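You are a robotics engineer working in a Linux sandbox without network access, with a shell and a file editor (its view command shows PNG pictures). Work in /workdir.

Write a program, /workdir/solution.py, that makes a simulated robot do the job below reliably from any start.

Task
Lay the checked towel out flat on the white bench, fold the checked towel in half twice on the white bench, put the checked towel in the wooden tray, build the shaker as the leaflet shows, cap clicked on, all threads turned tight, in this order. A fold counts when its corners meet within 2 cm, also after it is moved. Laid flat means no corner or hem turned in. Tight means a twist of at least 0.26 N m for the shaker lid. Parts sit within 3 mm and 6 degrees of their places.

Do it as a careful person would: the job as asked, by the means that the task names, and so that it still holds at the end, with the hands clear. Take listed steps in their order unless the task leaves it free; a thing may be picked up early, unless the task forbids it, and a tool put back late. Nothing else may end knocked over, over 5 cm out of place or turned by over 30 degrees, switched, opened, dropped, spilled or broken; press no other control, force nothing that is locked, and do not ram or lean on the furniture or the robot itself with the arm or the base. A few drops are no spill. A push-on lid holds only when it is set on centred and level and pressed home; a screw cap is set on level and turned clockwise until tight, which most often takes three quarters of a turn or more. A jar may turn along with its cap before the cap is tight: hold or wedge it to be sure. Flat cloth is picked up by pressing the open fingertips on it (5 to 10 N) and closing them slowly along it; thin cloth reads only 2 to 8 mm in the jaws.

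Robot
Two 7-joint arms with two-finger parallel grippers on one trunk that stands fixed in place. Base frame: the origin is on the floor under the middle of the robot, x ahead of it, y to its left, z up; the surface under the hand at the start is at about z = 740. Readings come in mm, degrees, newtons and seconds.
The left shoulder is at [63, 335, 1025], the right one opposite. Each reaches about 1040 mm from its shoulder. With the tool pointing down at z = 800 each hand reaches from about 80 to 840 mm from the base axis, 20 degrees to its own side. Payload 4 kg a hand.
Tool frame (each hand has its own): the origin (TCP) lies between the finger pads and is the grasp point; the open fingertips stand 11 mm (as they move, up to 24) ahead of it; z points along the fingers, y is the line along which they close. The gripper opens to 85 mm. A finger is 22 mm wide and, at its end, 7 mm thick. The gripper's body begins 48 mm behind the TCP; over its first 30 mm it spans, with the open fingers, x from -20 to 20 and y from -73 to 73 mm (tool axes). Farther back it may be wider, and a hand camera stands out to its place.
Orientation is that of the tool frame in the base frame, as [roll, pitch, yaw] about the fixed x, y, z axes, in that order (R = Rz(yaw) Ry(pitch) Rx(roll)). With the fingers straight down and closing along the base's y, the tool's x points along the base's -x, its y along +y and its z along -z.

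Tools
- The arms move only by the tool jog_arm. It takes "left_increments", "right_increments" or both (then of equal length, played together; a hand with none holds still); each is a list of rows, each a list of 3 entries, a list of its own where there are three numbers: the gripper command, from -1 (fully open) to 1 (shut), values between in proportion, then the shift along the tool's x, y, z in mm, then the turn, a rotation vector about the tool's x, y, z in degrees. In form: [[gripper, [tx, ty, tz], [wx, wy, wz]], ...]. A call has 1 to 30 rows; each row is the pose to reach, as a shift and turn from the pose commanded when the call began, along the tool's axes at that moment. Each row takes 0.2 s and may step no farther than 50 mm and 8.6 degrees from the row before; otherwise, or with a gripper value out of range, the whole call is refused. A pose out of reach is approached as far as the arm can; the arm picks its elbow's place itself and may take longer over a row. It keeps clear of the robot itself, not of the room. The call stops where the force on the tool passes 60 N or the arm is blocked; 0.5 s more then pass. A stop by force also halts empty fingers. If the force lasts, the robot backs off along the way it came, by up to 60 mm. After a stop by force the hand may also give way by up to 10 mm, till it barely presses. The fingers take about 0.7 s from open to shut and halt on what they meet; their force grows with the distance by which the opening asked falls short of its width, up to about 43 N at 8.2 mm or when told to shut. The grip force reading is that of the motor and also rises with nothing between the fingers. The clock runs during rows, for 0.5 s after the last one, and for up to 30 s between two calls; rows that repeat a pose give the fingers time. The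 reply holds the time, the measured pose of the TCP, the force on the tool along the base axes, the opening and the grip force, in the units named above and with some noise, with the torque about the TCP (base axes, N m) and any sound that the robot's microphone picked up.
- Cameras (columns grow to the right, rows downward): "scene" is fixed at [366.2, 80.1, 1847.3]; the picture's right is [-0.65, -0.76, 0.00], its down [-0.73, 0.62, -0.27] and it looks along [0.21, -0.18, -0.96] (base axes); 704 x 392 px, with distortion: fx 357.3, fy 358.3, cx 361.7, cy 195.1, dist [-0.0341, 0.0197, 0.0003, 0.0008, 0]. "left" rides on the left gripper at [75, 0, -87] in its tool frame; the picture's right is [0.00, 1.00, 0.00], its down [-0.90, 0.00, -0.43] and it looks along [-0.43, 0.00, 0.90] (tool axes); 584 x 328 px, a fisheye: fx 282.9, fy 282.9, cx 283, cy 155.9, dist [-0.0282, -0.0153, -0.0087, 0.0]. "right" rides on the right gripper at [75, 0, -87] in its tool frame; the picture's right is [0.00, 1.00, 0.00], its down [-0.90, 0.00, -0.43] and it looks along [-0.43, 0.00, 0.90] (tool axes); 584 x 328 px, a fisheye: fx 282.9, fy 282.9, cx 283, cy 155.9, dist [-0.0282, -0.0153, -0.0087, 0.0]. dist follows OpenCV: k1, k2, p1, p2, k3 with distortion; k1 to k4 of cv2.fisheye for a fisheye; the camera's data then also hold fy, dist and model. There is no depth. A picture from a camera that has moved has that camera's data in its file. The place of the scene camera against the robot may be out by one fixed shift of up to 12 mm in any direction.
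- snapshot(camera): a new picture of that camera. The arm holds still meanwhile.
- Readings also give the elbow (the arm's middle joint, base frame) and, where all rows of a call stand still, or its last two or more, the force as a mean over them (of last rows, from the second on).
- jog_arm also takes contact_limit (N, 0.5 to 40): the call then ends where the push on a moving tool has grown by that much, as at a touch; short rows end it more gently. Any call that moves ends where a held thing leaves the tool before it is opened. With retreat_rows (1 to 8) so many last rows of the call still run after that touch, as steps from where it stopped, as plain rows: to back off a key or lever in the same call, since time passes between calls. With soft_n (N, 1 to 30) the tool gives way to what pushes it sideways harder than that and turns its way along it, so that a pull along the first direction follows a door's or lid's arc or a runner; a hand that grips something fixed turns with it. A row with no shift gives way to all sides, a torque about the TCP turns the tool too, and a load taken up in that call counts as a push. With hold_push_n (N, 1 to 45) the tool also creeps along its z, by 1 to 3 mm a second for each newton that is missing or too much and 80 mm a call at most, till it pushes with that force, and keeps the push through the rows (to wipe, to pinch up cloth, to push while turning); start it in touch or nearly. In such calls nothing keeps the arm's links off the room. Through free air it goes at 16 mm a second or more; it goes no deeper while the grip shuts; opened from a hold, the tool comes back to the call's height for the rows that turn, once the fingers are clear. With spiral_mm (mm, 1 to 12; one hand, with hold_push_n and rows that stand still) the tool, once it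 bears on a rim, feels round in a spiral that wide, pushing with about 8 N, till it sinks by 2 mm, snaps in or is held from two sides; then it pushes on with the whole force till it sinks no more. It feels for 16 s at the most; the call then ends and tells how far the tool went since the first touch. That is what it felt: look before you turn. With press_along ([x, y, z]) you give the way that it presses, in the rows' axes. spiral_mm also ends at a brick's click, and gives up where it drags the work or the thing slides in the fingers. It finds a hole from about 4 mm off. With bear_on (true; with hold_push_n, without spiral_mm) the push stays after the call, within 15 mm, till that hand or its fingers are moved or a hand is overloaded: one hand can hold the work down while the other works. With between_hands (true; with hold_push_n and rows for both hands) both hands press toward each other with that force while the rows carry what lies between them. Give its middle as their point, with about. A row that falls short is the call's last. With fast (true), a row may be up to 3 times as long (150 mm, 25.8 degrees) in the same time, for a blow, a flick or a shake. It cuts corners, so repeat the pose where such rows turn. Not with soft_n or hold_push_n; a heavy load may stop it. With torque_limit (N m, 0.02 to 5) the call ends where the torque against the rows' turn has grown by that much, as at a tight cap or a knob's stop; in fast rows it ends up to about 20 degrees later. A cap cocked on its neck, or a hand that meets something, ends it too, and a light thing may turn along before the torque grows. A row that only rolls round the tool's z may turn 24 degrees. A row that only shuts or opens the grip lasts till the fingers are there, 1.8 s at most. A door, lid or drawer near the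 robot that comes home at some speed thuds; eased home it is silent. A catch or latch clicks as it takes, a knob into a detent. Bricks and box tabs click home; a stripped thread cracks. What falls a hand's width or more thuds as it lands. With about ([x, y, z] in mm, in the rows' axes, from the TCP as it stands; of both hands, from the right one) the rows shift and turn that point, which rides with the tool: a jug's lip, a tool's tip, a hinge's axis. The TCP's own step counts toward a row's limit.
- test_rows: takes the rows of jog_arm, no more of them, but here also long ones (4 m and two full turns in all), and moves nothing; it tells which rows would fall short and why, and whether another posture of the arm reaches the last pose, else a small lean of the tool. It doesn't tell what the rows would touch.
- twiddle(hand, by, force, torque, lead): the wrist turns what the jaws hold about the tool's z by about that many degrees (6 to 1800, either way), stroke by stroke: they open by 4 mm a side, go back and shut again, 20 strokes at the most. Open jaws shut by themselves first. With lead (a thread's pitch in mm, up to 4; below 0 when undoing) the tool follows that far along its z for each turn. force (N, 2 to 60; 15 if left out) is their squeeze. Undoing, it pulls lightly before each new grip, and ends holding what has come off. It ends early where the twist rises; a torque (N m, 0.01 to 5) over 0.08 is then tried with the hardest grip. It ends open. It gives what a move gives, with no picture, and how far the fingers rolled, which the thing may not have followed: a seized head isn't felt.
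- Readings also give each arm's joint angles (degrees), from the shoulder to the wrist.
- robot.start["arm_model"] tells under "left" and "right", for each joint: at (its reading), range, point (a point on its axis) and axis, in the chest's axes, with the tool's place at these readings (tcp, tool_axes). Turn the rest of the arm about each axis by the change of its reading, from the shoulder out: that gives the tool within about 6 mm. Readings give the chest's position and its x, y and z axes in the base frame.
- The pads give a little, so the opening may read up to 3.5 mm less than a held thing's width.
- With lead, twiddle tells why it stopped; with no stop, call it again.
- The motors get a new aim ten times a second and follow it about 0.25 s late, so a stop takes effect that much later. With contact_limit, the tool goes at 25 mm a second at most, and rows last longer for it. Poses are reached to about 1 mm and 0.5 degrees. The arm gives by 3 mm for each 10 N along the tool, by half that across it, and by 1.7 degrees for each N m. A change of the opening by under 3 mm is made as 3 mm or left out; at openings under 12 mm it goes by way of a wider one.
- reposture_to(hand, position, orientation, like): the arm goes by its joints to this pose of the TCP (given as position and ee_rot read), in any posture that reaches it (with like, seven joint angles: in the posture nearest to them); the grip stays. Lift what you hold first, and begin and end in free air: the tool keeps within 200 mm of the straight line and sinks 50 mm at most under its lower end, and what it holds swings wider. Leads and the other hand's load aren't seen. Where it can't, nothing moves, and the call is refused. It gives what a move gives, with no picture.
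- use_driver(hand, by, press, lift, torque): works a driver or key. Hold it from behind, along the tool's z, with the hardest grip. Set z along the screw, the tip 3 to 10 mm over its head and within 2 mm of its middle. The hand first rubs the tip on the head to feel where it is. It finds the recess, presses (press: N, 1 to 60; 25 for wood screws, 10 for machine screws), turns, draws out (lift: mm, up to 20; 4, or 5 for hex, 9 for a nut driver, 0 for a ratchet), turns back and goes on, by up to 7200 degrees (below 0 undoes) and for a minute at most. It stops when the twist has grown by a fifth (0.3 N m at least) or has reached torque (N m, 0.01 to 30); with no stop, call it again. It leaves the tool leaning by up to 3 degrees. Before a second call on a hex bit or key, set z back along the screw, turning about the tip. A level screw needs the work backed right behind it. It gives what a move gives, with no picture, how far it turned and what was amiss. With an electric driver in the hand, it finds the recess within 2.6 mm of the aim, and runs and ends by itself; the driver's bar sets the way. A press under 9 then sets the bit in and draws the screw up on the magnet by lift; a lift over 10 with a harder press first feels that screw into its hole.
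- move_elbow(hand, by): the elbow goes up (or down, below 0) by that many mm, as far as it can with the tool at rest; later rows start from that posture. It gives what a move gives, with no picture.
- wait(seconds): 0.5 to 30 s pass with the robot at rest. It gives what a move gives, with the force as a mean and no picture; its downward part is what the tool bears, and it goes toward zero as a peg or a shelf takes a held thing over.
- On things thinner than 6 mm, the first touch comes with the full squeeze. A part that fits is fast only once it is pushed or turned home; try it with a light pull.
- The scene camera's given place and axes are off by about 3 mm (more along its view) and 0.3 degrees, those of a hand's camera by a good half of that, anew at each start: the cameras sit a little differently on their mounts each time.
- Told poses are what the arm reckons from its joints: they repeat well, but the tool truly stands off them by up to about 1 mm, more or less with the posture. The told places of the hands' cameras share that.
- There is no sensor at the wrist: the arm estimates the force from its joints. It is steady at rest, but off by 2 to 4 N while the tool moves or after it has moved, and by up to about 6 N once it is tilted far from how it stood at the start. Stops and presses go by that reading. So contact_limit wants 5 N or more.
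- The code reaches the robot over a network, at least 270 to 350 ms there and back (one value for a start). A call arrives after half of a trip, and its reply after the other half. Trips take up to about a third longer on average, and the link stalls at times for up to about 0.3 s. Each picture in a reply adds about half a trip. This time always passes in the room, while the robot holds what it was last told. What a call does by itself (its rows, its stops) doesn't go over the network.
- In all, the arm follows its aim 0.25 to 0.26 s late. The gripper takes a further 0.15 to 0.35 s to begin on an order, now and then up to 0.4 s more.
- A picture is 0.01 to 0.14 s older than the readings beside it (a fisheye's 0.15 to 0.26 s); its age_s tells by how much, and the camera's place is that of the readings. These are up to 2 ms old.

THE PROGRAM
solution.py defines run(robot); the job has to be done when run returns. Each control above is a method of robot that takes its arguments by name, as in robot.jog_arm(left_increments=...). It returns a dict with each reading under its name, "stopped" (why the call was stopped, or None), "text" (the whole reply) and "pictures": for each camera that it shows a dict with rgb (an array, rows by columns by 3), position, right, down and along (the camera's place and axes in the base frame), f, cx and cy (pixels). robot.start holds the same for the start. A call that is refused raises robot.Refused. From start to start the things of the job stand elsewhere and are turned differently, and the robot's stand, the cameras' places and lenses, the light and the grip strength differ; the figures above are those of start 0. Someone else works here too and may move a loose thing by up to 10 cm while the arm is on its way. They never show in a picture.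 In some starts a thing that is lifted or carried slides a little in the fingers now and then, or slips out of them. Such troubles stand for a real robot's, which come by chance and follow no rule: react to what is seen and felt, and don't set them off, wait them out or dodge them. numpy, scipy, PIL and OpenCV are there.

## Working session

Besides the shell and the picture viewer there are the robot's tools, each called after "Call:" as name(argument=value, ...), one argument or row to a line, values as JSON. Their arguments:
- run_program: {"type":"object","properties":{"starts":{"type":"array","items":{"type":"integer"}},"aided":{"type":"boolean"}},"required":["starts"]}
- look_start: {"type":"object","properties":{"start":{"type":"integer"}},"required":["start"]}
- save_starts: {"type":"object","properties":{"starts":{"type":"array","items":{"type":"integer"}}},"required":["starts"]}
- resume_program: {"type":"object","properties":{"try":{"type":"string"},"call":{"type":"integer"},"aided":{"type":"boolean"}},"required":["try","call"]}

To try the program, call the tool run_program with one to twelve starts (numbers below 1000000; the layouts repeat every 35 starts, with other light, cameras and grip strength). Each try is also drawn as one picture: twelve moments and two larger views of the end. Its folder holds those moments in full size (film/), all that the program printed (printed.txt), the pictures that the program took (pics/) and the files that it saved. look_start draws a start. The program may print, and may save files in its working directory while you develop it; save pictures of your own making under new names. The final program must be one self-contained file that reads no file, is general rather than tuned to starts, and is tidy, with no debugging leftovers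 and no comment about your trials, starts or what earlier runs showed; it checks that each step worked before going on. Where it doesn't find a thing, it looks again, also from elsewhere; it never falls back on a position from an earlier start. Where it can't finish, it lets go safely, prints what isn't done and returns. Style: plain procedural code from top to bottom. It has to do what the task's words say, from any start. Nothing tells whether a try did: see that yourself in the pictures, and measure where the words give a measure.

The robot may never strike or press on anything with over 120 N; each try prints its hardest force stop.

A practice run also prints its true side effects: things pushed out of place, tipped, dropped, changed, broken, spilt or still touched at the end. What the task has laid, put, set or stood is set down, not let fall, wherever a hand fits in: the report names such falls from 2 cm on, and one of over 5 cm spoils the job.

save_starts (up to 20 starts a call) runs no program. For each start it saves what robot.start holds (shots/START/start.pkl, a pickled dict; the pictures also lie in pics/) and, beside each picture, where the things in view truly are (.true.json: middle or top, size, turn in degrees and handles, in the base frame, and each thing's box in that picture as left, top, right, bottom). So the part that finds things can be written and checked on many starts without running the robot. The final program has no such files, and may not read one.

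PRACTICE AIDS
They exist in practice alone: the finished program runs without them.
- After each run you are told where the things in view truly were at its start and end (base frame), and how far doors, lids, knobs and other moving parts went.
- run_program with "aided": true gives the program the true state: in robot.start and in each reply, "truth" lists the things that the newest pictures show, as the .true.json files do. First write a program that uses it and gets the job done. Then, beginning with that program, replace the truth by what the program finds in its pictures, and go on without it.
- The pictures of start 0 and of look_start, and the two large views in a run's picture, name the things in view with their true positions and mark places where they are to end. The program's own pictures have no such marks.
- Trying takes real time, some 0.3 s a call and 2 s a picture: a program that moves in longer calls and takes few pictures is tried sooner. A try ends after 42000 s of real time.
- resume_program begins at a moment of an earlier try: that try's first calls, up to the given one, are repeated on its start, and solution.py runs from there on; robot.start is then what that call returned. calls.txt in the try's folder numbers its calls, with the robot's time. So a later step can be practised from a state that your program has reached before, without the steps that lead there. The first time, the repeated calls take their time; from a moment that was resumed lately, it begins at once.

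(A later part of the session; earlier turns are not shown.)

```bash
cd /workdir; sed -n 1,290p src/c_towel.py
```

```text
# ---------------------------------------------------------------- holding cloth

def clamp(hands):
    """Shuts the fingers with their full force, which they only reach once they are off the bench."""
    play({hand: [here(hand, 6), here(hand, 6, 3 * UP), here(hand, 0, 3 * UP), here(hand, 0, 3 * UP)] for hand in hands})
    for _ in range(3):
        weak = [hand for hand in hands if now["reply"][hand + "_finger_force"] < 19]
        if weak:
            play({hand: [here(hand, gap(hand) + 4, UP), here(hand, 0, UP), here(hand, 0, UP)] for hand in weak})


def pinch(spots, opening):
    """Presses the open fingertips on the cloth at {hand: (place, yaw)} and closes them along it."""
    aim.update({hand: (yaw, UPRIGHT) for hand, (place, yaw) in spots.items()})
    tilts = {hand: level_tilt(hand, np.r_[place, TOP + 8], yaw) for hand, (place, yaw) in spots.items()}
    log("    >> tilts", {hand: round(float(np.linalg.norm(t))) for hand, t in tilts.items()})  #dev
    glide({hand: by_tips(hand, np.r_[place, TOP + 60], yaw, tilts[hand], opening) for hand, (place, yaw) in spots.items()})
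    for opening in (opening, opening + 6, opening + 12):
        goals = {hand: by_tips(hand, np.r_[place, TOP + 8], yaw, tilts[hand], opening) for hand, (place, yaw) in spots.items()}
        play({hand: line(pos(hand), rot(hand), *goal, step=99, count=3) + [goal] * 2 for hand, goal in goals.items()})
        closing = [opening] * 3 + list(np.linspace(opening, 13, (opening - 8) // 5))
        bear({hand: [here(hand, g, rot(hand)[:, 2] * (tip_reach(opening) - tip_reach(g))) for g in closing] for hand in spots}, 7)
        clamp(list(spots))
        spots = {hand: spots[hand] for hand in spots if gap(hand) < 0.5}
        if not spots:
            return
        play({hand: [here(hand, opening + 6)] * 2 for hand in spots})
    raise Trouble("the fingers did not catch the towel")


def sweep(goals, count, power=1.0, yaws=None, tilt=None):
    """Carries pinched cloth to {hand: fingertips}, starting and ending softly. With a power over 1 it goes across early."""
    progress = np.cumsum(np.convolve(np.ones(count), np.ones(4))) / (4 * count)
    paths = {}
    for hand, goal in goals.items():
        start, (yaw0, tilt0) = tip(hand), aim[hand]
        aim[hand] = yaw1, tilt1 = yaws[hand] if yaws else yaw0, tilt0 if tilt is None else tilt
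        offset = turn_vector(rot(hand) @ by_tips(hand, start, yaw0, tilt0)[1].T)
        paths[hand] = []
        for s in progress:
            tips = start + (goal - start) * [1 - (1 - s) ** power, 1 - (1 - s) ** power, s]
            r = by_tips(hand, tips, yaw0 + (yaw1 - yaw0) * s, np.multiply(tilt0, 1 - s) + np.multiply(tilt1, s))[1]
            r = turn(offset * (1 - s)) @ r
            paths[hand].append((tips - 24 * r[:, 2], r, 0))
    play(paths)
    check_held(goals)


def check_held(hands):
    if any(gap(hand) < 0.4 for hand in hands):
        raise Trouble("the towel slipped out of the fingers")


def has_layers(hand, count):
    return 0.9 * count - 0.2 < gap(hand) < count + 3.3


def let_go(hands, opening, rise=80):
    play({hand: [here(hand, opening)] * 3 + line(pos(hand), rot(hand), *here(hand, opening, (UP - rot(hand)[:, 2]) * rise / 2), count=5)
          for hand in hands})


def scoop(hand, place, inward, opening):
    """Takes the cloth by an edge that lies on the bench: one finger holds it down while the other slides in under it."""
    def pose(g, lead=0):
        tilt = np.cross(np.r_[inward, 0], UP) * min(10, math.degrees(math.asin(2 / (g + 7))))
        p, r, _ = by_tips(hand, np.r_[place + inward * (opening - 10 - g / 2), TOP + 9], yaw_across(inward, 0), tilt, g)
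        return p, r, max(13, g - lead)
    first = pose(opening)
    move(hand, first[0] + 40 * UP, first[1], opening)
    if move(hand, first[0], step=8, contact_limit=12):
        return False
    tw("scoop", hand)  #dev
    closing = [pose(g, 5) for g in np.linspace(opening, 13, (opening - 8) // 5)]
    bear({hand: [first] * 3 + closing}, 10, press_along=downward(hand))
    clamp([hand])
    log("    >> scoop", gap(hand))  #dev
    tw("scooped", hand)  #dev
    return has_layers(hand, 2)


def grip_overhang(hand, place, inward, r, opening, way, bite, layers):
    """Takes a hem that hangs over the bench's edge by its two faces, or else lets it be. The lower fingertip follows way: (inward, z)."""
    side = np.sign(r[:2, 1] @ inward)
    drift = 1.3 * (r[:2, 2] - inward * (r[:2, 2] @ inward)) / -r[2, 2]

    def pose(s, z, g=opening):
        return by_finger(np.r_[place + inward * s + drift * (TOP + 8 - z), z], r, g, side)
    entry = pose(*way[0])
    move(hand, pose(way[0][0], TOP + 50)[0], r, opening)
    move(hand, pose(way[0][0], TOP + 8)[0])
    if move(hand, entry[0], step=5, contact_limit=10):
        deepest = way[0][1] + pos(hand)[2] - entry[0][2] + 2
        log("    !! deepest", deepest)  #dev
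        if deepest > TOP - 10:
            raise Trouble("there is no room for the fingers beside the bench")
        way = [(s, max(z, deepest)) for s, z in way]
    play({hand: line(pos(hand), rot(hand), *pose(*way[1]), count=3) + [pose(*point) for point in way[2:] + way[-1:]]})
    tw("under", hand)  #dev
    last, z = way[-1]
    closing = [pose(last + (bite - last) * s, z, opening + (13 - opening) * s) for s in np.linspace(0, 1, 13)]
    play({hand: jaws_first(closing) + [pose(bite, z, 0)] * 3})
    if now["reply"][hand + "_finger_force"] < 19:
        clamp([hand])
    log("    >> overhang", gap(hand))  #dev
    if has_layers(hand, layers):
        return True
    tw("missed", hand)  #dev
    play({hand: jaws_first(closing[::-1]) + [pose(*point) for point in way[-1:] + way[::-1]] + [pose(way[0][0], TOP + 50)]})
    return False


def slide_off(hand, way, opening):
    """Opens a little, with the lower finger kept still, draws the fingers out along this way and lifts them."""
    tips, r = tip(hand), rot(hand)
    shifts = [np.multiply(way, s) for s in (0, 0, 0, *range(0, 50, 5))]
    play({hand: [by_finger(tips + shift, r, opening, -1) for shift in shifts + [shifts[-1] + z * UP for z in (15, 50)]]})


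# ---------------------------------------------------------------- the towel

LONG, WIDE = 452.0, 314.0


def look_pose(hand, centre):
    """A pose beside centre from which the hand's camera looks straight down."""
    side = 1 if hand == "left" else -1
    return np.r_[centre + [0, side * 165], TOP + 260], turn([-25 * side, 0, 0]) @ down(-90 * side), 85


def hover(centre):
    goals = {hand: look_pose(hand, np.array(centre, float)) for hand in HANDS}
    for hand in reversed(HANDS):
        if np.linalg.norm(turn_vector(goals[hand][1] @ rot(hand).T)) > 50:
            swing(hand, *goals[hand][:2])
    glide(goals)


def look_down(centre):
    hover(centre)
    return [snap(hand) for hand in HANDS]


def find_scene():
    """Finds the towel, the bench's front edge, the foot of the leaflet and the tray."""
    first = [prepared(now["robot"].start["pictures"][hand], 85) for hand in HANDS]
    if now["reply"]["right_joint angles"][1] < 0 or now["reply"]["right_elbow"][1] < -450:
        call("move_elbow", hand="right", by=120)
    swing("left", [430, 200, 1080], down(-120))
    first.append(snap("left"))
    outline = towel_outline(first, (550, -100), 450)
    centres = [(520, -100), (520, 80), (520, -250)]
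    if outline is not None:
        centres.insert(0, outline.mean(0))
    for _ in range(6):
        centre = centres.pop(0)
        mark("start")  #dev
        pics = look_down(centre)
        outline = towel_outline(pics, centre, 330)
        if outline is not None and np.linalg.norm(outline.mean(0) - centre) < 25:
            break
        if outline is not None:
            centres.insert(0, outline.mean(0))
        if not centres:
            raise Trouble("the towel was not found")
    if outline is None:
        raise Trouble("the towel was not found")
    middle, near = outline.mean(0), outline[:, 0].min()
    edge = front_edge(pics, middle[1], near - 150, near + 25) or front_edge(look_down(centre - [80, 0]), middle[1], near - 220, near + 25)
    if edge is None:
        raise Trouble("the bench's edge was not found")
    scene.update(middle=middle, outline=outline, edge=edge, foot=leaflet_foot(pics, middle[1], edge + 385, edge + 560))
    scene["tray"] = tray_pose(first + pics, middle + [30, 320], edge) or look_at_tray(middle + [30, 320])
    log("    >> scene", middle.round(), round(edge, 1), [round(scene["foot"](middle[1] + y)) for y in (-156, 156)], scene["tray"])  #dev
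    return pics


def look_at_tray(guess):
    for shift in ((0, -50), (0, 70), (110, 0), (-90, 0)):
        p = np.r_[guess + shift, TOP + 280]
        swing("left", p, lean("left", p, -90))
        mark("tray")  #dev
        tray = tray_pose([snap("left")], guess, scene["edge"])
        if tray:
            log("    >> tray", tray)  #dev
            return tray
    raise Trouble("the tray was not found")


def tray_rim(near, far):
    """The y of the tray's rightmost point between these distances from the bench's edge."""
    centre, angle = scene["tray"]
    corners = [centre + (a * heading(angle) + b * heading(angle + 90))[:2] for a, b in ((-145, 110), (-145, -110), (145, -110), (145, 110))]
    rim = np.vstack([np.linspace(a, b, 40) for a, b in zip(corners, corners[1:])])
    return rim[(rim[:, 0] > scene["edge"] + near) & (rim[:, 0] < scene["edge"] + far), 1].min(initial=1000)


def nudge_tray():
    """Slides the tray a little to the left where it leaves the towel too little room. Tells whether it did."""
    need = min(40, scene["middle"][1] + max(191 - tray_rim(-50, 240), 161 - tray_rim(-50, LONG + 13)))
    log("    >> nudge", round(need))  #dev
    if need < 8:
        return False
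    centre, angle = scene["tray"]
    pose = lambda s, z: by_tips("left", np.r_[centre, TOP + z] + s * heading(angle + 90), angle - 90, opening=85)
    move("left", *pose(60, 140))
    move("left", *pose(60, 16), step=20)
    move("left", *pose(93 + need, 16), step=6, contact_limit=25)
    play({"left": [here("left", 85, shift) for shift in ((0, -12, 0), (0, -12, 120))]})
    scene["tray"] = look_at_tray(centre + [0, need])
    return True


def nudge_leaflet():
    """Slides the leaflet a little back where it leaves the towel too little room. Tells whether it did."""
    ys = {"left": scene["middle"][1] + 50, "right": scene["middle"][1] - 140}
    need = {hand: np.clip(scene["edge"] + LONG - 5 - scene["foot"](y), -14, 36) for hand, y in ys.items()}
    log("    >> leaflet", need)  #dev
    if max(need.values()) < 18:
        return False
    hover(scene["middle"])

    def pose(hand, s, z):
        side = 1 if hand == "left" else -1
        return by_tips(hand, np.array([scene["foot"](ys[hand]) - 7 + s, ys[hand], TOP + z + 3]), -90 * side, (-20 * side, 0, 0))
    play({hand: [pose(hand, -40, 90), pose(hand, -14, 30), pose(hand, -14, 9), pose(hand, -14, 9)] for hand in HANDS})
    tw("leaflet", "left")  #dev
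    play({hand: line(pos(hand), rot(hand), *pose(hand, need[hand], 9), count=10) for hand in HANDS}, contact_limit=12)
    tw("leaflet pushed", "left")  #dev
    play({hand: [here(hand, 0, shift) for shift in ((-10, 0, 8), (-50, 0, 90))] for hand in HANDS})
    return True


def pinch_row(cells, row, left, right, opening):
    """Pinches the towel with both hands, at these offsets (away, to the left) from the two outer squares of a row."""
    a, b = check_at(cells, row, 7)[0], check_at(cells, row, 0)[0]
    across = unit(a - b)
    axes = np.array([-left_of(across), across])
    pinch({"left": (a + left @ axes, yaw_across(axes[0], -90)), "right": (b + right @ axes, yaw_across(axes[0], 90))}, opening)


def lay_back(y, longer):
    """Lifts the pinched towel, so that its flaps fall open, and lays it down with its far hem first. It hangs longer by {hand: mm}."""
    near = min(scene["edge"], math.sqrt(700 ** 2 - (SHOULDER["left"][1] - y - 135) ** 2) - 237)
    left, right = tip("left"), tip("right")
    sides = {"left": left[1], "right": right[1] + 4}
    sweep({hand: np.array([left[0] - 33, sides[hand], TOP + 290 + longer[hand]]) for hand in HANDS}, 12, yaws={"left": -90, "right": 90})
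    y -= (sides["left"] + sides["right"]) / 2
    sweep({hand: np.array([near + 380, y + sides[hand], TOP + 270 + longer[hand]]) for hand in HANDS}, 7)
    sweep({hand: np.array([near + 125 - longer[hand], y + sides[hand], TOP + 35 + 0.7 * longer[hand]]) for hand in HANDS}, 14, 1.35)
    let_go(HANDS, 45)


def shake_out(pics, y):
    """Takes the crumpled towel at two squares on its far side and lays it down anew."""
    outline = towel_outline(pics, scene["middle"], 330)
    if outline is None:
        raise Trouble("the towel was lost from sight")
    dots = np.array([p for pic in pics for p in dark_checks(pic, TOP + 4)])

    def square(offset):
        nearest = dots[np.linalg.norm(dots - outline.mean(0) - offset, axis=1).argmin()]
        return dots[np.linalg.norm(dots - nearest, axis=1) < 14].mean(0)
    pinch({"left": (square((34, 129)) + [14.5, -5], -90), "right": (square((72, -140)) + [8, -18], 90)}, 50)
    lay_back(y - 18, {"left": 0, "right": 35})


def drape(cells, reach, y, far):
    """Hangs the towel by the ends of its far hem in front of the bench, and draws it up over the edge till that hem is at far."""
    def hold(columns, aside):
        seen = [column for column in columns if (0, column) in cells] or columns[:1]
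        column = next((column for column in seen if reach[column] >= 22), seen[0])
        return 14 if reach[column] >= 22 else -5, aside if column == columns[0] else PITCH * (column - columns[0])
    edge = scene["edge"]
    holds = {"left": hold((7, 6, 5), -5), "right": hold((0, 1, 2), -19)}
    pinch_row(cells, 0, holds["left"], holds["right"], 46)
    span = 7 * PITCH + holds["left"][1] - holds["right"][1]
    span = np.clip(np.linalg.norm(tip("left") - tip("right")), span - 8, span + 1)
    sides = {"left": y + span / 2, "right": y - span / 2}
    to = lambda x, z, way: {hand: np.array([x, sides[hand], z]) + way * (holds[hand][0] - 14) for hand in HANDS}
    sweep(to(edge - 25, TOP + 445, UP), 22, 0.8, {"left": -90, "right": 90})
    sweep(to(edge - 20, TOP + 260, UP), 6)
    sweep(to(far - 32, TOP + 25, heading(0)), 22)
    sweep(to(far - 32, TOP + 8, heading(0)), 2)
    play({hand: [here(hand, 14, (x, 0, 0)) for x in (0, 0, 5.5, 11, 16.5, 22)]
          + [here(hand, 30, (22 - 17 * s, 0, 70 * s)) for s in (0.25, 0.5, 0.75, 1)] for hand in HANDS})
```

```bash
cd /workdir; sed -n 290,570p src/c_towel.py
```

```text
def row_counts(cells, rows):
    return np.array([sum((row, column) in cells for column in range(8)) for row in range(rows)])


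def lies_flat(cells, reach, least, far):
    """All rows of squares show, but for one that hangs over the bench's edge, and the far hem runs out fully in at least so many columns."""
    counts = row_counts(cells, 11)
    if counts[:10].min() < 6 or counts[:10].sum() < 77 or ((reach >= 22) & (reach <= 40)).sum() < least:
        return False
    return counts[10] >= 5 or check_at(cells, 10, 4)[0][0] < scene["edge"] + 10 and check_at(cells, 0, 4)[0][0] > far - 58


def lay_flat(pics):
    y = min(scene["middle"][1] + 8, tray_rim(-50, LONG + 13) - WIDE / 2 - 12)
    far = min(scene["foot"](y - WIDE / 2) + 2, scene["foot"](y + WIDE / 2) + 2, scene["edge"] + LONG + 13)
    cells, reach = {}, None
    for attempt in range(8):
        counts = row_counts(cells, 10)
        try:
            if counts[7:].sum() >= 16:
                mark("l1")  #dev
                pinch_row(cells, 6, (0, -13), (0, -10), 46)
                lay_back(y, {"left": 35, "right": 35})
            elif counts[:4].sum() >= 18:
                mark("flat")  #dev
                drape(cells, reach, y, far)
            else:
                mark("l1")  #dev
                shake_out(pics, y)
        except Trouble:
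            log("    !! flat step failed")  #dev
            let_go_safely()
        pics = look_down((scene["edge"] + 215, y))
        cells = scene["cells"] = lattice(pics, TOP + 2.5)
        reach = hem_reach(pics, cells) if cells else None
        log("    >> rows", row_counts(cells, 11), reach)  #dev
        if lies_flat(cells, reach, 5 - attempt // 2, far):
            return
    raise Trouble("the towel would not lie flat")


def fold_across():
    """Lifts the towel by its middle line, so that it hangs doubled, and draws it on to the bench with its hems overhanging."""
    edge = scene["edge"]
    y = min(scene["middle"][1] + 8, tray_rim(-50, 240) - 186)
    pinch_row(scene["cells"], 5, (4, -13), (6, -10), 44)
    span, skew = np.linalg.norm(tip("left") - tip("right")), 10
    left = y + WIDE / 2 - 18
    to = lambda x, z: {"left": np.array([x, left, z]), "right": np.array([x, left - span, z])}
    sweep(to(tip("left")[0], TOP + 250), 10, yaws={"left": -90, "right": 90})
    sweep(to(edge - 40, TOP + 250), 9)
    sweep(to(edge - 20, TOP + 160), 4)
    goals, slant = to(edge + 184, TOP + 12), math.degrees(skew / span)
    goals["right"][0] += skew
    sweep(goals, 18, yaws={"left": slant - 90, "right": slant + 90}, tilt=(0, 20, 0))
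    let_go(HANDS, 30)
    for shift in (165, 130):
        mark("f1")  #dev
        scene["views"] = look_down((max(edge + shift, 235 + shift), y))
        scene["cells"] = lattice(scene["views"], TOP + 6)
        counts = row_counts(scene["cells"], 8)
        log("    >> rows", counts)  #dev
        if counts[1:5].sum() >= 26 and counts[6:].sum() <= 3:
            return
    raise Trouble("the first fold is not even")


def carry(goals, rolls, count):
    """Carries the flap to {hand: fingertips}, while the hands roll to {hand: roll}."""
    paths = {}
    for hand, goal in goals.items():
        start, roll = tip(hand), now[hand + " roll"]
        offset = turn_vector(rot(hand) @ rolled(hand, start, roll).T)
        paths[hand] = []
        for s in np.arange(1, count + 1) / count:
            tips = start + (goal - start) * s
            r = turn(offset * (1 - s)) @ rolled(hand, tips, roll + (rolls[hand] - roll) * s)
            paths[hand].append((tips - 24 * r[:, 2], r, 0))
        now[hand + " roll"] = rolls[hand]
    play(paths)
    check_held(goals)


def take_left_side(cells):
    """The left hand takes the two overhanging corners and lifts the left edge by them. Then the right takes the far end of that edge."""
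    edge, ahead, leftward = scene["edge"], np.array([1.0, 0]), np.array([0, 1.0])
    square, away, across = check_at(cells, 5, 7)
    side = (square + 13 * across)[1]
    corner = np.array([edge - 16, side - 6 + stripes_end(scene["views"][0], np.array([edge - 2, side]), ahead, leftward)])
    log("    >> left side", round(corner[1] + 6 - side))  #dev
    above = np.r_[corner + 20, TOP + 120]
    swing("left", above, rolled("left", above, -28, 12))
    square = check_at(cells, 0, 7)[0]
    above = np.r_[square + [0, -145], TOP + 190]
    swing("right", above, lean("right", above, 0))
    play({"right": [by_tips("right", np.r_[square - 20 * away - 30 * across, TOP + z], 0, (0, 15, 0)) for z in (60, 60, 30, 12, 12)]})
    bear({"right": [here("right", 0)] * 4}, 9, press_along=downward("right"), bear_on=True)
    way = [(-16, TOP - 41), (16, TOP - 40), (16, TOP - 25), (19, TOP - 8), (26, TOP + 7)]
    r = rolled("left", np.r_[corner, TOP], -28, 12)
    if not any(grip_overhang("left", corner + shift, -leftward, r, 85, way, 35, 2) for shift in ((0, 0), (1, 4), (2, -4), (0, 9))):
        raise Trouble("the fingers did not catch the two corners")
    tw("c shut", "left")  #dev
    move("right", pos("right") + 25 * UP, step=10)
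    now.update({"left roll": -28, "right roll": 0})
    carry({"left": tip("left") + [3 - 75 * rot("left")[0, 2], -13, 53]}, {"left": -15}, 6)
    for attempt in range(5):
        above = np.r_[square + [0, -10], TOP + 120]
        move("right", above, lean("right", above, 0), 80)
        mark("rod")  #dev
        seen = end_check(snap("right"), square, ahead, leftward, 11)
        log("    >> rod end moved", None if seen is None else (seen - square).round())  #dev
        if seen is not None and (seen - square)[1] > -20 and np.linalg.norm(seen - square) < 45:
            square = seen
        place = square - 10 * away + (5 - min(attempt, 3)) * across
        place[1] = max(place[1] - 4, min(place[1], tray_rim(place[0] - edge - 14, place[0] - edge + 14) - 26))
        if scoop("right", place, -across, 44):
            return
        let_go(["right"], 44, 40)
    raise Trouble("the fingers did not catch the end of the fold")


def slid_by(pics, corner, along):
    """How far the lower half has slid to the left at its near and its far end, going by its outer squares."""
    dots = np.array([p for pic in pics for p in dark_checks(pic, TOP + 4)]).reshape(-1, 2) - corner
    ahead, off = dots @ along, dots @ left_of(along) - 32
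    shown = (abs(off) < 24) & (ahead > 5) & (ahead < 240) & (dots[:, 0] + corner[0] > scene["edge"] + 10)
    outer = shown & ~(shown & (abs(ahead - ahead[:, None]) < 15) & (off < off[:, None] - 10)).any(1)
    halves = [(np.median(ahead[half]), np.median(off[half])) for half in (outer & (ahead < 120), outer & (ahead >= 120)) if half.any()]
    log("    >> outer", np.round(halves).tolist())  #dev
    if len(halves) == 2 and halves[1][0] - halves[0][0] > 100:
        return np.polyval(np.polyfit(*np.transpose(halves), 1), (0, LONG / 2))
    return [np.median(off[outer]) if outer.any() else 0] * 2


def lower_corners(y):
    """The two right corners of the half that lies on the bench, which are expected at about this y."""
    ahead, leftward = np.array([1.0, 0]), np.array([0, 1.0])
    mark("f2 top")  #dev
    near = end_check(snap("left"), np.array([scene["edge"] + 30, y + 36]), -ahead, -leftward)
    far = end_check(snap("right"), np.array([scene["edge"] + 235, y + 30]), ahead, -leftward)
    log("    >> base", near, far)  #dev
    if near is None and far is None:
        raise Trouble("the towel's lower half was not seen")
    near, far = far - [203, -20] if near is None else near, near + [203, -20] if far is None else far
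    along = unit(far - near)
    return near - 25 * along - 32 * left_of(along), far + 3 * along - 32 * left_of(along)


def fold_along():
    """Turns the left half over on to the right one like a page, and aims it at where the lower corners are seen."""
    square, away, across = check_at(scene["cells"], 5, 0)
    near = square - 22 * away - 32 * across
    take_left_side(scene["cells"])
    edge, span = scene["edge"], np.linalg.norm(tip("right") - tip("left")) + 1

    def flap(x, y, z, far_y, far_z, left_roll, right_roll, count):
        far = np.array([x + math.sqrt(span ** 2 - (far_y - y) ** 2 - (far_z - z) ** 2), far_y, TOP + far_z])
        carry({"left": np.array([x, y, TOP + z]), "right": far}, {"left": left_roll, "right": right_roll}, count)
    y = tip("right")[1] - 8
    rest = max(min(tray_rim(-50, 240) - 222, scene["middle"][1] - 36), near[1] + 30)
    flap(edge + 12, y, 55, y + 4, 50, -15, -10, 6)
    span = np.clip(span + 11, 204, 211)
    flap(edge + 12, rest + 245, 74, rest + 268, 76, -10, -5, 8)
    flap(edge + 14, rest + 174, 130, rest + 192, 129, 0, 0, 6)
    near, far = lower_corners(rest)

    def approach(short, z, far_z, roll, count):
        log("    >> corners", near.round(), far.round())  #dev
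        flap(near[0] + 9, near[1] + 40 + short, z, far[1] + 32 + short, far_z, roll, roll * 8 / 7, count)
    approach(128, 127, 130, 0, 2)
    approach(92, 100, 123, 13, 4)
    for step in ((52, 62, 102, 26, 5), (22, 36, 72, 31, 4)):
        approach(*step)
        mark("f2 pull")  #dev
        slid = slid_by([snap(hand) for hand in HANDS], near, unit(far - near))
        near, far = near + [0, slid[0]], far + [0, slid[1]]
    for step in ((7, 21, 44, 34, 3), (1, 14, 22, 35, 2)):
        approach(*step)
        along = unit(far - near)
        mark("f2 low")  #dev
        near = near + [0, 1.5 - stripes_end(snap("left"), near + along * max(-2, edge - 6 - near[0]), along, -left_of(along))]
    approach(0, 12, 15, 35, 2)
    tw("f2 laid", "left")  #dev
    slide_off("right", (0.15, -0.8, 0.5), 26)
    tw("f2 far off", "right")  #dev
    slide_off("left", (-1, 0, 0), 13)
    tw("f2 open", "left")  #dev
    above = np.r_[max(near[0] + 80, 380), near[1] + 300, TOP + 220]
    move("left", above, lean("left", above, 0), 85)
    scene["packet"] = near, unit(far - near)
    check_packet(near)


def check_packet(corner):
    """The squares of the top layer must lie in rows that end about over this corner of the lower one."""
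    middle = corner + [LONG / 4, WIDE / 4]
    for shift, height in ((25, 230), (-20, 190), (-60, 150)):
        p = np.r_[middle + [shift, 0], TOP + height]
        move("right", p, lean("right", p, 0), 85)
        mark("packet")  #dev
        pic = snap("right")
        cells = lattice([pic], TOP + 9)
        rows = np.flatnonzero(row_counts(cells, 8) >= 2)
        log("    >> packet", row_counts(cells, 8))  #dev
        if 3 <= len(rows) <= 6 and np.linalg.norm(check_at(cells, rows[-1], 0)[0] - corner - [33, 0]) < 55:
            return
    if towel_outline([pic], middle, 200) is None:
        raise Trouble("the folded towel was not found")
    print("The folded towel's top layer is not smooth.")


def take_packet(r):
    """The right hand slides the packet a little over the bench's edge, and the left takes all its layers there."""
    edge, (corner, along) = scene["edge"], scene["packet"]
    x, y = corner + along * LONG / 2 + left_of(along) * (WIDE / 4 - 5) + [32, 0]
    aside, above = np.array([x, y - 170, TOP + 220]), np.array([edge - 12, corner[1] + 30, TOP + 130])
    move("right", aside, lean("right", aside, 0), 70)
    swing("left", above, r)
    play({"right": [by_tips("right", np.array([x, y, TOP + z]), 0, opening=70) for z in (90, 60, 25, 8, 2, 2)]})
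    free, overhang, shy = 22, 22, np.interp(edge, (230, 330), (6, 0))
    for _ in range(4):
        mark("t pushed")  #dev
        pics = [snap("left")]
        while corner[0] > edge - overhang + 3 and len(pics) < 9:
            short = min(corner[0] - edge + overhang, 22)
            log("    >> short", round(short), corner.round())  #dev
            shifts = np.linspace(0, short + free, 3 + int(short + free) // 4)
            play({"right": [here("right", 70, (-shift, 0, 0)) for shift in (*shifts[1:], shifts[-1])]})
            pics.append(snap("left"))
            corner, free = corner + checks_shift(pics[-2:], corner + [50, 45], (-0.5 * short - 2, 0)), 0
        log("    >> hem", corner.round())  #dev
        deep = min(edge - 7 - corner[0], 27)
        depth = 22 if deep < 21 or edge < 260 else 32
        way = [(-12, TOP - depth), (deep - shy, TOP - depth + 1), (deep - 0.7 * shy, TOP - depth / 2), (deep, TOP - 4), (deep + 5, TOP + 10)]
        if grip_overhang("left", corner + [0, 30], np.array([1.0, 0]), r, 85, way, deep + 9 + shy, 4):
            tw("t pinched", "left")  #dev
            play({"right": [here("right", 70, shift) for shift in ((6, 0, 8), (8, 0, 50), (40, -200, 190))]})
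            return
        move("left", above)
        overhang = min(overhang + 5, 32, edge - 205)
    raise Trouble("the fingers did not catch all the layers")


def put_in_tray():
    """Lifts the packet by its hems and draws it over the tray's far rim down into the tray."""
    centre, angle = scene["tray"] = look_at_tray(scene["tray"][0])
    slope = np.interp(scene["edge"], (230, 330), (30, 42))
    sideways = np.clip((-200 - scene["packet"][0][1]) / 4.7, 0, 16)

    def slant(yaw, back):
        return turn_vector(turn(heading(yaw + 90) * -back) @ turn(heading(yaw) * -sideways))
    take_packet(turn(slant(0, slope)) @ down(-90))
    aim["left"] = (-90, slant(0, slope))
    sweep({"left": np.r_[tip("left")[:2] + [170, 0], TOP + 290]}, 15, 0.8, tilt=slant(0, 0))
    along = heading(angle)[:2]
    sweep({"left": np.r_[centre + 160 * along, TOP + 290]}, 14, yaws={"left": angle - 90}, tilt=slant(angle, 0))
    tw("t hang", "left")  #dev
    sweep({"left": np.r_[centre + 160 * along, TOP + 255]}, 3)
    sweep({"left": np.r_[centre - 86 * along - 44 * left_of(along), TOP + 15]}, 22, 1.2, tilt=slant(angle, 30))
    tw("t laid", "left")  #dev
    tips, r = tip("left"), rot("left")
    side = np.sign(r[:2, 1] @ along)
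    retreat = [(6, 0, 13), (6, 0, 13), (10, 0, 20), (10, 0, 26), (10, 0, 26)] + [(10 + 4 * k, 7 * k, 26) for k in range(1, 9)]
    play({"left": [by_finger(tips + np.r_[-along * back, z], r, opening, side) for back, z, opening in retreat]})
    for shift in (-25, 30):
        p = np.r_[centre + [0, shift], TOP + 230]
        move("left", p, lean("left", p, -90), 85)
        mark("end")  #dev
        outline = towel_outline([snap("left")], centre, 220)
        log("    >> in tray", None if outline is None else (outline.mean(0) - centre).round())  #dev
        if outline is not None and np.linalg.norm(outline.mean(0) - centre) < 50:
            return
    raise Trouble("the towel does not lie well inside the tray")
```

```bash
cd /workdir; sed -n 1,290p src/d_shaker.py
```

```text
# ---------------------------------------------------------------- the shaker's parts

# Width in the jaws, opening to come down with, radius; over the part's foot: where the fingertips meet something, where they hold.
PARTS = {"strainer": (9.3, 24, 27, 22, 24), "ball": (39, 60, 21, 0, 5), "ring": (60, 80, 32, 0, 1.5),
         "lid": (60.5, 80, 32, 0, 5), "cap": (26.7, 48, 15, 0, 6)}
# Height of a part's foot over the bench when it has been set on, how much more means that it stands on a rim, spirals to try then.
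SEATS = {"strainer": (129, 8, (5, 8)), "ring": (124.5, 14, ()), "lid": (143, 3, (5,)), "cap": (157.5, 7, (5, 8))}
RIM = 151  # height of the bottle's mouth
# Where the right hand looks over the parts: ahead of the bench's edge, to the left of the towel's middle, pitch.
LOOKOUTS = ((160, -223, 0), (290, -263, -20), (130, -70, 0), (320, -90, -10), (90, -330, 0))

loose = {}  # the parts still to be put in, and where they were last seen
misses = {}  # how often a part would not go on


def open_bench(name):
    """A test for the points where this part may lie."""
    taken = [(loose["strainer"], 35)] if name == "ball" and loose.get("strainer") is not None else []
    if scene.get("held"):
        taken += [(scene["work"] + [0, y], radius) for y, radius in ((0, 45), (70, 80), (150, 90))]
    taken += [(p, 22) for p in scene["outline"][::60]]
    rim = tray_rim(-50, 600)

    def test(points):
        x, y = points[..., 0], points[..., 1]
        far = np.maximum(scene["foot"](y) + 10, scene["edge"] + 410) if name in PARTS else scene["edge"] + 450
        good = (x > scene["edge"] - 5) & (x < far) & (y < rim - 10)
        for (a, b), radius in taken:
            good &= (x - a) ** 2 + (y - b) ** 2 > radius ** 2
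        return good
    return test


def note_parts(pics):
    centre = np.array([scene["edge"] + 215, scene["middle"][1] - 170])
    for name in loose:
        test = open_bench(name)
        place, score = max((spot(pic, name, centre, 330, allowed=test) for pic in pics), key=lambda found: found[1])
        loose[name] = place if score >= 1 else None
        log("    >> seen", name, place.round(), round(float(score), 1))  #dev
    if not scene.get("held"):
        scene["bottle"] = bottle_pose(pics, centre, 330, open_bench("bottle"))
        log("    >> seen bottle", scene["bottle"])  #dev


def fly(p, yaw=0, tilt=UPRIGHT):
    """Takes the empty right hand to a place, over the top of everything."""
    r = lean("right", p, yaw, tilt)
    if np.linalg.norm((p - pos("right"))[:2]) > 130 or np.linalg.norm(turn_vector(r @ rot("right").T)) > 25:
        if pos("right")[2] < TOP + 215:
            move("right", np.r_[pos("right")[:2], TOP + 230])
        above = np.r_[p[:2], max(p[2], TOP + 230)]
        swing("right", above, lean("right", above, yaw, tilt))
    move("right", p, r, 85)


def survey(wanted=None):
    """Looks over the parts from two places, and from more as long as the wanted one is not seen."""
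    pics = []
    for x, y, pitch in LOOKOUTS:
        fly(np.array([scene["edge"] + x, scene["middle"][1] + y, TOP + 270]), 0, (0, pitch, 0))
        mark("survey")  #dev
        pics.append(snap("right"))
        if len(pics) >= 2:
            note_parts(pics)
            if wanted is None or dict(loose, bottle=scene["bottle"])[wanted] is not None:
                return pics
    raise Trouble(f"the {wanted} was not found")


def locate(name):
    """Looks at a part from right above it, and gives that picture."""
    for _ in range(6):
        if loose[name] is None:
            survey(name)
        guess = loose[name]
        if scene.get("held") and np.linalg.norm(guess - scene["work"]) < 110:
            step_aside(guess)
        fly(np.r_[guess, TOP + 190])
        mark("close " + name)  #dev
        pic = snap("right")
        place, score = spot(pic, name, guess, 110, allowed=open_bench(name))
        log("    >> close", name, (place - scene["bias"]).round(1), round(float(score), 1))  #dev
        loose[name] = place - scene["bias"] if score >= 1 else None
        if score >= 1 and np.linalg.norm(place - guess) < 25:
            return pic
    raise Trouble(f"the {name} was not found")


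def obstacles(*but):
    """What stands about on the bench, as (place, radius, top)."""
    things = [(place, PARTS[name][2] + 22 * (name == "ring"), TOP + 48) for name, place in loose.items() if place is not None and name not in but]
    if scene["bottle"] and "bottle" not in but:
        middle, tilt, _ = scene["bottle"]
        things.append((middle[:2], 34 if tilt < 20 else 80, TOP + 174))
    return things


def lowest(place, r, drop, things):
    """The lowest height at which the right hand, with a load that reaches down by drop, clears everything here."""
    outline = ((place, 48, -drop), (place, 78, 30), (place + 75 * r[:2, 0], 38, 55))
    return max([TOP + 15 + drop] + [top + 10 - under for centre, radius, top in things for p, reach, under in outline
                                    if np.linalg.norm(p - centre) < radius + reach])


def free_yaw(centre, opening, things, tried):
    """The least turn of the hand, away from those tried, at which its fingers, and beside the bottle its body, have room."""
    def room(yaw):
        ahead, across = heading(yaw)[:2], heading(yaw + 90)[:2]
        fingers = [(centre + side * across * (opening / 2 + s), 12) for side in (1, -1) for s in (0, 12)]
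        body = [(centre + side * across * 55, 22) for side in (1, -1)] + [(centre + 75 * ahead, 35)]
        return min([6] + [np.linalg.norm(p - place) - radius - reach for place, radius, top in things
                          for p, reach in fingers + body * (top > TOP + 60)])
    return max(range(-90, 91, 10), key=lambda yaw: room(yaw) - abs(yaw) / 30 - sum(9 * heading(yaw - t)[0] ** 16 for t in tried))


def grasp(name):
    """Feels for the surface beside a part and takes the part. Gives the TCP's place as seen from the middle of its foot."""
    width, opening, _, met, held = PARTS[name]
    tried = []
    for _ in range(6):
        pic, centre, things = locate(name), loose[name], obstacles(name, "ring" if name == "ball" else None)
        loop = [(centre + 44 * heading(loop_heading(pic, centre, TOP + 12))[:2], 24, TOP)] if name == "ring" else []
        scene["tilt"], az = cap_pose(pic, centre + scene["bias"]) if name == "cap" else (0, 0)
        yaw = az if scene["tilt"] == 90 else free_yaw(centre, opening, things + loop, tried)
        r = lean("right", np.r_[centre, TOP + 70], yaw)
        place, reach = centre - 10 * r[:2, 2], tip_reach(opening)
        if abs(yaw) > 25:
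            swing("right", np.r_[place, TOP + 200], r)
        move("right", np.r_[place, max(TOP + 58 + reach, lowest(place, r, reach, things))], r, opening)
        touched = sink("right", TOP - 7 + met + reach)
        level = pos("right")[2] - reach - met
        log("    >> touch", name, yaw, touched, round(level, 1))  #dev
        if touched and level < TOP + (19 if name == "ball" else 12):
            play({"right": [(np.r_[place, level + held + tip_reach(width)], r, opening)] * 2})
            jaws("right", 0)
            log("    >> got", name, gap("right"))  #dev
            if holds(name):
                return pos("right") - np.r_[centre, level]
            jaws("right", opening)
        else:
            tried.append(yaw)
        move("right", np.r_[place, TOP + 190])
    raise Trouble(f"the {name} could not be picked up")


def holds(name):
    width, slack = (60, 6) if name == "bottle" else (PARTS[name][0], 9 if name == "ball" else 4.5)
    return abs(gap("right") - width) < slack


def bring(name, grip, place):
    """Carries a part low over the bench to above this place. Tells whether it is still in the fingers."""
    start, r, things = pos("right")[:2], rot("right"), obstacles(name)
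    stops = np.linspace(start, place + grip[:2], 2 + int(np.linalg.norm(place + grip[:2] - start) / 22))
    heights = [lowest(p, r, grip[2], things) for p in stops]
    way = [np.r_[p, max(heights[max(k - 1, 0):k + 3])] for k, p in enumerate(stops)] + [np.r_[stops[-1], heights[-1]]] * 2
    way[0][2] = max(way[0][2], pos("right")[2])
    play({"right": [(p, r, 0) for p in way]})
    if holds(name):
        return True
    log("    >> SLIPPED", name)  #dev
    if name in loose:
        loose[name] = pos("right")[:2] if pos("right")[2] - grip[2] < TOP + 70 else None
    rise()
    return False


def rise(z=TOP + 230):
    move("right", np.r_[pos("right")[:2], max(z, pos("right")[2])], step=30)


def set_down(name, grip, place):
    if bring(name, grip, place):
        sink("right", TOP - 8 + grip[2])
        jaws("right", PARTS[name][1])
        loose[name] = place
        rise(TOP + 190)


def free_place(pics, near):
    """An even, empty place among the parts."""
    points = grid((scene["edge"] + 200, scene["middle"][1] - 265), 190, TOP + 4, 2.0)
    steps = [np.hypot(*np.gradient(cv2.GaussianBlur(np.log(sample(pic, points).mean(-1) + 0.1), (7, 7), 0))) for pic in pics]
    seen = np.isfinite(steps)
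    even = seen.any(0) & (np.where(seen, steps, 0).sum(0) < 0.05 * seen.sum(0))
    room = np.minimum(2 * cv2.distanceTransform(np.uint8(even), cv2.DIST_L2, 3), 30)
    for place, radius, _ in obstacles():
        room += np.minimum(np.linalg.norm(points[..., :2] - place, axis=-1) - radius - 50, 0)
    inside = (abs(points[..., 0] - scene["edge"] - 250) < 125) & (abs(points[..., 1] - points[..., 1].mean()) < 55)
    score = np.where(inside, room - np.linalg.norm(points[..., :2] - near, axis=-1) / 60, -999)
    return points[np.unravel_index(score.argmax(), score.shape)][:2]


def make_room(pics):
    """Moves the parts that lie where the towel is to be spread. Tells whether the hand went over to them."""
    def in_the_way():
        return [name for name, place in loose.items() if place is not None and place[1] > scene["middle"][1] - WIDE / 2 - 28]
    note_parts(pics)
    if not in_the_way():
        return False
    move("left", pos("left") + [0, 100, 0])
    pics = survey()
    for _ in range(4):
        for name in in_the_way():
            place = free_place(pics, loose[name])
            log("    >> clear", name, place)  #dev
            set_down(name, grasp(name), place)
    rise()
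    return True


# ---------------------------------------------------------------- the bottle

def locate_bottle():
    for _ in range(6):
        if scene["bottle"] is None:
            survey("bottle")
        guess = scene["bottle"][0][:2]
        fly(np.r_[guess, TOP + 250])
        mark("close bottle")  #dev
        scene["bottle"] = bottle_pose([snap("right")], guess, 180, open_bench("bottle"))
        log("    >> close bottle", scene["bottle"])  #dev
        if scene["bottle"] and np.linalg.norm(scene["bottle"][0][:2] - guess) < 30:
            return scene["bottle"]
    raise Trouble("the bottle was not found")


def raise_bottle(middle, tilt, az):
    """Stands a toppled bottle up. Where the hand can't get at it for that, it lays it nearer, with its mouth ahead."""
    p, yaw = middle + 12 * bottle_axis(tilt, az), float(np.clip(az, -160, 170))
    for pitch in np.arange(tilt - (58 if abs(az) < 60 else 90), -41, -1):
        r = turn(UP * yaw) @ turn([0, pitch, 0]) @ down(0)
        if wrist_span("right", p, r) < 716:
            break
    slant, (x, y) = tilt - pitch, scene["work"]
    swing("right", p - 70 * r[:, 2] + 70 * UP, r)
    move("right", p - 70 * r[:, 2], r, 85)
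    move("right", p - 2 * r[:, 2], step=15, contact_limit=12)
    jaws("right", 0)
    if slant < 76:
        place, height, r = np.array([max(x + 60, 560), y]), 87, turn(UP * -10) @ turn([0, -slant, 0]) @ down(0)
    else:
        place, height, r = np.array([min(x, 520), y - 20]), 31, turn([0, 90 - slant, 0]) @ down(0)
    log("    >> raise", slant, pitch, yaw, gap("right"))  #dev
    if holds("bottle"):
        move("right", p + [-25, 0, 90], step=20)
    if holds("bottle"):
        swing("right", np.r_[place, TOP + 160], r)
    if holds("bottle"):
        move("right", np.r_[place, TOP + height + 16], step=20)
        sink("right", TOP + height - 12)
    scene["bottle"] = (pos("right"), 0, 0)
    jaws("right", 85)
    move("right", pos("right") - 60 * rot("right")[:, 2] + 10 * UP, step=20)
    rise(TOP + 260)


def shift_bottle(centre):
    """Carries the standing bottle to the work place. Tells whether it got there."""
    r = lean("right", np.r_[centre, TOP + 185], 0)
    move("right", np.r_[centre, TOP + 185], r)
    if not move("right", np.r_[centre, TOP + 118], step=15, contact_limit=10):
        jaws("right", 0)
    there = holds("bottle") and bring("bottle", np.array([0, 0, 118]), scene["work"]) and sink("right", TOP + 100)
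    scene["bottle"] = (pos("right"), 0, 0)
    jaws("right", 85)
    rise(TOP + 250)
    return there


def hold_bottle():
    """The left hand takes the bottle from the side. Tells whether it has it."""
    r = turn(heading(-175) * 60) @ down(95)
    p = np.r_[scene["work"] - 6 * heading(-85)[:2], TOP + 63]
    swing("left", np.r_[scene["work"] + [0, 190], TOP + 190], r)
    move("left", p - 80 * r[:, 2], r, 85)
    move("left", p, step=15)
    jaws("left", 0)
    scene["held"] = abs(gap("left") - 59) < 6
    if not scene["held"]:
        release_bottle()
    return scene["held"]


def step_aside(place):
    """The left hand carries the bottle away from a part that has come to lie beside it."""
    x, y = scene["work"]
```

```bash
cd /workdir; sed -n 290,545p src/d_shaker.py
```

```text
    x, y = scene["work"]
    choices = np.clip([place[0] - 135, place[0] + 135], max(scene["edge"] + 70, 380), min(scene["edge"] + 340, 670))
    shift = max(choices, key=lambda to: min(abs(to - place[0]), 120) + 30 * ((to - place[0]) * (x - place[0]) > 0)) - x
    log("    >> step aside", shift)  #dev
    rise()
    play({"left": [here("left", 0, (shift * s, 0, z)) for s, z in ((0, 6), (0.25, 8), (0.5, 8), (0.75, 8), (1, 8), (1, 4), (1, 0), (1, 0))]})
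    scene["work"] = np.array([x + shift, y])
    scene["bottle"] = (np.r_[scene["work"], TOP + 75], 0, 0)


def release_bottle():
    jaws("left", 85)
    move("left", pos("left") - 110 * rot("left")[:, 2])
    move("left", pos("left") + [0, 90, 70])


def stand_bottle():
    scene.update(outline=np.empty((0, 2)), bottle=None)
    scene["work"] = np.array([min(scene["edge"] + 250, 580), min(scene["middle"][1] - 3, tray_rim(100, 400) - 170)])
    clear = np.r_[scene["work"] + [0, 380], TOP + 260]
    move("left", clear, lean("left", clear, -90), 85)
    placed = False
    for attempt in range(10):
        middle, tilt, az = locate_bottle()
        if tilt > 20:
            raise_bottle(middle, tilt, az)
            placed = False
        elif not placed or (abs(middle[:2] - scene["work"] - [2, 1]) > [8, 4 + attempt / 2]).any():
            placed = shift_bottle(middle[:2])
        elif hold_bottle():
            scene["bottle"] = (np.r_[scene["work"], TOP + 75], 0, 0)
            return
    raise Trouble("the bottle could not be stood up and held")


# ---------------------------------------------------------------- building the shaker

def side_place():
    """A clear place beside the bottle."""
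    x, y = scene["work"] + [110, -95]
    return np.array([min(x, scene["foot"](y) - 65), y])


def tip_over(grip):
    """Sets the toppled cap down with the end that was under the camera turned up. A few such quarter turns stand it upright."""
    place, r = side_place(), turn(25 * UP) @ turn([0, -68, 0]) @ down(0)
    if bring("cap", grip, place):
        p = np.r_[place, TOP + 70] - 16 * r[:, 2]
        rise(p[2])
        swing("right", p, r)
        sink("right", TOP + 12)
        tw("tipped", "right")  #dev
        jaws("right", 48)
        move("right", pos("right") - 40 * r[:, 2] + 20 * UP, step=15)
        loose["cap"] = place
        rise()


def hook_on(grip, aside):
    """Dips one side of the ring or lid down beside the neck, draws that side against the neck and levels it there."""
    r = rot("right")

    def pose(offset, z, tilt):
        slant = turn([0, tilt, 0]) @ turn(UP * -bearing(r[:, 0]))
        return np.r_[scene["work"] + [offset, aside], TOP + RIM + z] + slant @ grip, slant @ r, 0
    dip = [(4, z, 12) for z in (20, 20, 12, 6, 3, 1.5, 1.5)] + [(offset, 1.5, 12) for offset in (2, 0, -1.5, -2.5, -2.5)]
    play({"right": [pose(*step) for step in dip + [(-2.5, 0, 8), (-2.5, -1.5, 4), (-2.5, -3, 0), (-1, -4, 0), (0, -4, 0)]]})


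def seat(name, grip):
    """Lowers the held part on to the bottle, feeling round for its place if it bears on a rim. Tells whether it went in."""
    height, slack, spirals = SEATS[name]
    if name in ("ring", "lid"):
        hook_on(grip, (0, 1.5, -1.5, 3, -3)[misses[name] % 5])
        log("    >> hooked", now["reply"]["right_force"])  #dev
    for spiral in (*spirals, 0):
        sink("right", TOP + height + grip[2] - 6)
        log("    >> seat", name, round(pos("right")[2] - grip[2], 1), ((pos("right") - grip)[:2] - scene["work"]).round(1))  #dev
        tw("seat " + name, "right")  #dev
        if pos("right")[2] - grip[2] < TOP + height + slack:
            return holds(name)
        if spiral and holds(name):
            bear({"right": [here("right", 0)] * 3}, 10, spiral_mm=spiral, press_along=downward("right"))
    return False


def fit(name, finish):
    """Fetches a part, brings it over the bottle and finishes it there. The lid and the cap are first set level on the bench."""
    misses[name] = 0
    for _ in range(9):
        grip = grasp(name)
        if scene["tilt"]:
            tip_over(grip)
        elif name in ("lid", "cap") and np.linalg.norm(loose[name] - side_place()) > 20:
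            set_down(name, grip, side_place())
        elif bring(name, grip, scene["work"]):
            if finish(name, grip):
                del loose[name]
                rise()
                return
            misses[name] += 1
            rise(TOP + 190 + grip[2])
            set_down(name, grip, side_place())
    raise Trouble(f"the {name} could not be put on")


def drop_in(name, grip):
    if sink("right", TOP + 147 + grip[2], 8):
        return False
    jaws("right", 52)
    return True


def set_on(name, grip):
    if not seat(name, grip):
        return False
    jaws("right", PARTS[name][1] - 8)
    return True


def twist(by, **options):
    """Turns the lid stroke by stroke. Gives how far the fingers rolled, and whether the twist rose."""
    stopped = call("twiddle", hand="right", by=by, force=20, lead=math.copysign(3.5, by), **options)
    now["right"] = gap("right")
    return abs(float(re.search(r"fingers rolled: (\S+)", now["reply"]["text"])[1])), "torque" in stopped


def screw_on(name, grip):
    if not seat(name, grip):
        return False
    seated, total = pos("right"), 0
    for _ in range(2):
        rolled_by, tight = twist(1080, torque=0.42)
        total += rolled_by
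        if tight:
            break
        move("right", seated)
    tw("screwed", "right")  #dev
    if tight and total > 250:
        jaws("right", 76)
        return True
    twist(-total - 180 if tight else -180)
    jaws("right", 0)
    return False


def clicked():
    return bool(re.search("snap|click", now["heard"]))


def press_cap(place):
    """Presses on the cap with the shut fingertips, by steps up to 54 N, and gives way to what pushes them aside."""
    for _ in range(2):
        move("right", np.r_[place, TOP + 220], step=15)
    jaws("right", 0)
    sink("right", TOP + 192)
    step = -6 * UP
    for _ in range(8):
        play({"right": [here("right", 0, step * s) for s in (0.35, 0.7, 1, 1, 1)]})
        step = (0.12, 0.12, 0.28) * (now["reply"]["right_force"] - 54 * UP)
        if clicked():
            break
    tw("pressed again", "right")  #dev
    move("right", pos("right") + 40 * UP, step=5)


def click_on(name, grip):
    now["heard"] = ""
    if not seat(name, grip):
        return False
    place = (pos("right") - grip)[:2]
    bear({"right": [here("right", 0)] * 10}, 45, press_along=downward("right"))
    tw("pressed", "right")  #dev
    jaws("right", 40)
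    for _ in range(3):
        if not clicked():
            press_cap(place)
    if not clicked():
        raise Trouble("the cap was not heard to click")
    return True


def true_up_camera():
    """The strainer in the bottle's mouth is at a known place: where the camera sees it tells the camera's own error."""
    fly(np.r_[scene["work"], TOP + 300])
    mark("bias")  #dev
    place, score = spot(snap("right"), "strainer", scene["work"], 15, TOP + SEATS["strainer"][0])
    log("    >> bias", (place - scene["work"]).round(1), round(float(score), 1))  #dev
    if score >= 1 and np.linalg.norm(place - scene["work"]) < 6:
        scene["bias"] = place - scene["work"]


def build_shaker():
    stand_bottle()
    fit("ball", drop_in)
    fit("strainer", set_on)
    true_up_camera()
    fit("ring", set_on)
    fit("lid", screw_on)
    fit("cap", click_on)
    release_bottle()
    tw("end", "right")  #dev


# ---------------------------------------------------------------- the job

def spread_towel():
    pics = find_scene()
    if make_room(pics) | nudge_tray() | nudge_leaflet():
        pics = look_down(scene["middle"])
        scene["foot"] = leaflet_foot(pics, scene["middle"][1], scene["edge"] + 385, scene["edge"] + 560)
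        log("    >> foot", [round(scene["foot"](scene["middle"][1] + y)) for y in (-156, 156)])  #dev
    lay_flat(pics)


def let_go_safely():
    """Lowers what the hands hold till it is borne, opens them and draws them back."""
    holding = [hand for hand in HANDS if now[hand] == 0 and gap(hand) > 0.4 and not (hand == "left" and scene.get("held"))]
    hanging = [hand for hand in holding if gap(hand) < 7 and pos(hand)[2] > TOP + 170]
    try:
        if hanging:
            ahead = max(0, scene["edge"] + 250 - min(pos(hand)[0] for hand in hanging))
            glide({hand: here(hand, 0, (ahead, 0, 0)) for hand in hanging})
        for hand in holding:
            move(hand, pos(hand) - UP * max(0, tip(hand)[2] - TOP - 15), step=5, contact_limit=8)
    except (Trouble, now["robot"].Refused):
        print("What the hands hold could not be lowered all the way.")
    for hand in reversed(HANDS):
        try:
            jaws(hand, min(85, gap(hand) + 25))
            move(hand, pos(hand) - 70 * rot(hand)[:, 2] + 30 * UP, step=20)
        except (Trouble, now["robot"].Refused):
            print(f"The {hand} hand could not be drawn back.")


def run(robot):
    for memory in (now, aim, scene, loose):
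        memory.clear()
    now.update(robot=robot, reply=robot.start, heard="", left=85, right=85)
    scene.update(bias=np.zeros(2))
    loose.update(dict.fromkeys(PARTS))
    steps = [("laying the towel flat", spread_towel), ("the first fold", fold_across), ("the second fold", fold_along),
             ("putting the towel in the tray", put_in_tray), ("building the shaker", build_shaker)]
    return dev_run(steps)  #dev
    for k, (_, step) in enumerate(steps):
        try:
            step()
        except (Trouble, robot.Refused) as trouble:
            let_go_safely()
            print(f"Stopped: {trouble}. Not done: {', '.join(name for name, _ in steps[k:])}.")
            return
    print("The towel lies folded in the tray and the shaker is built.")
```

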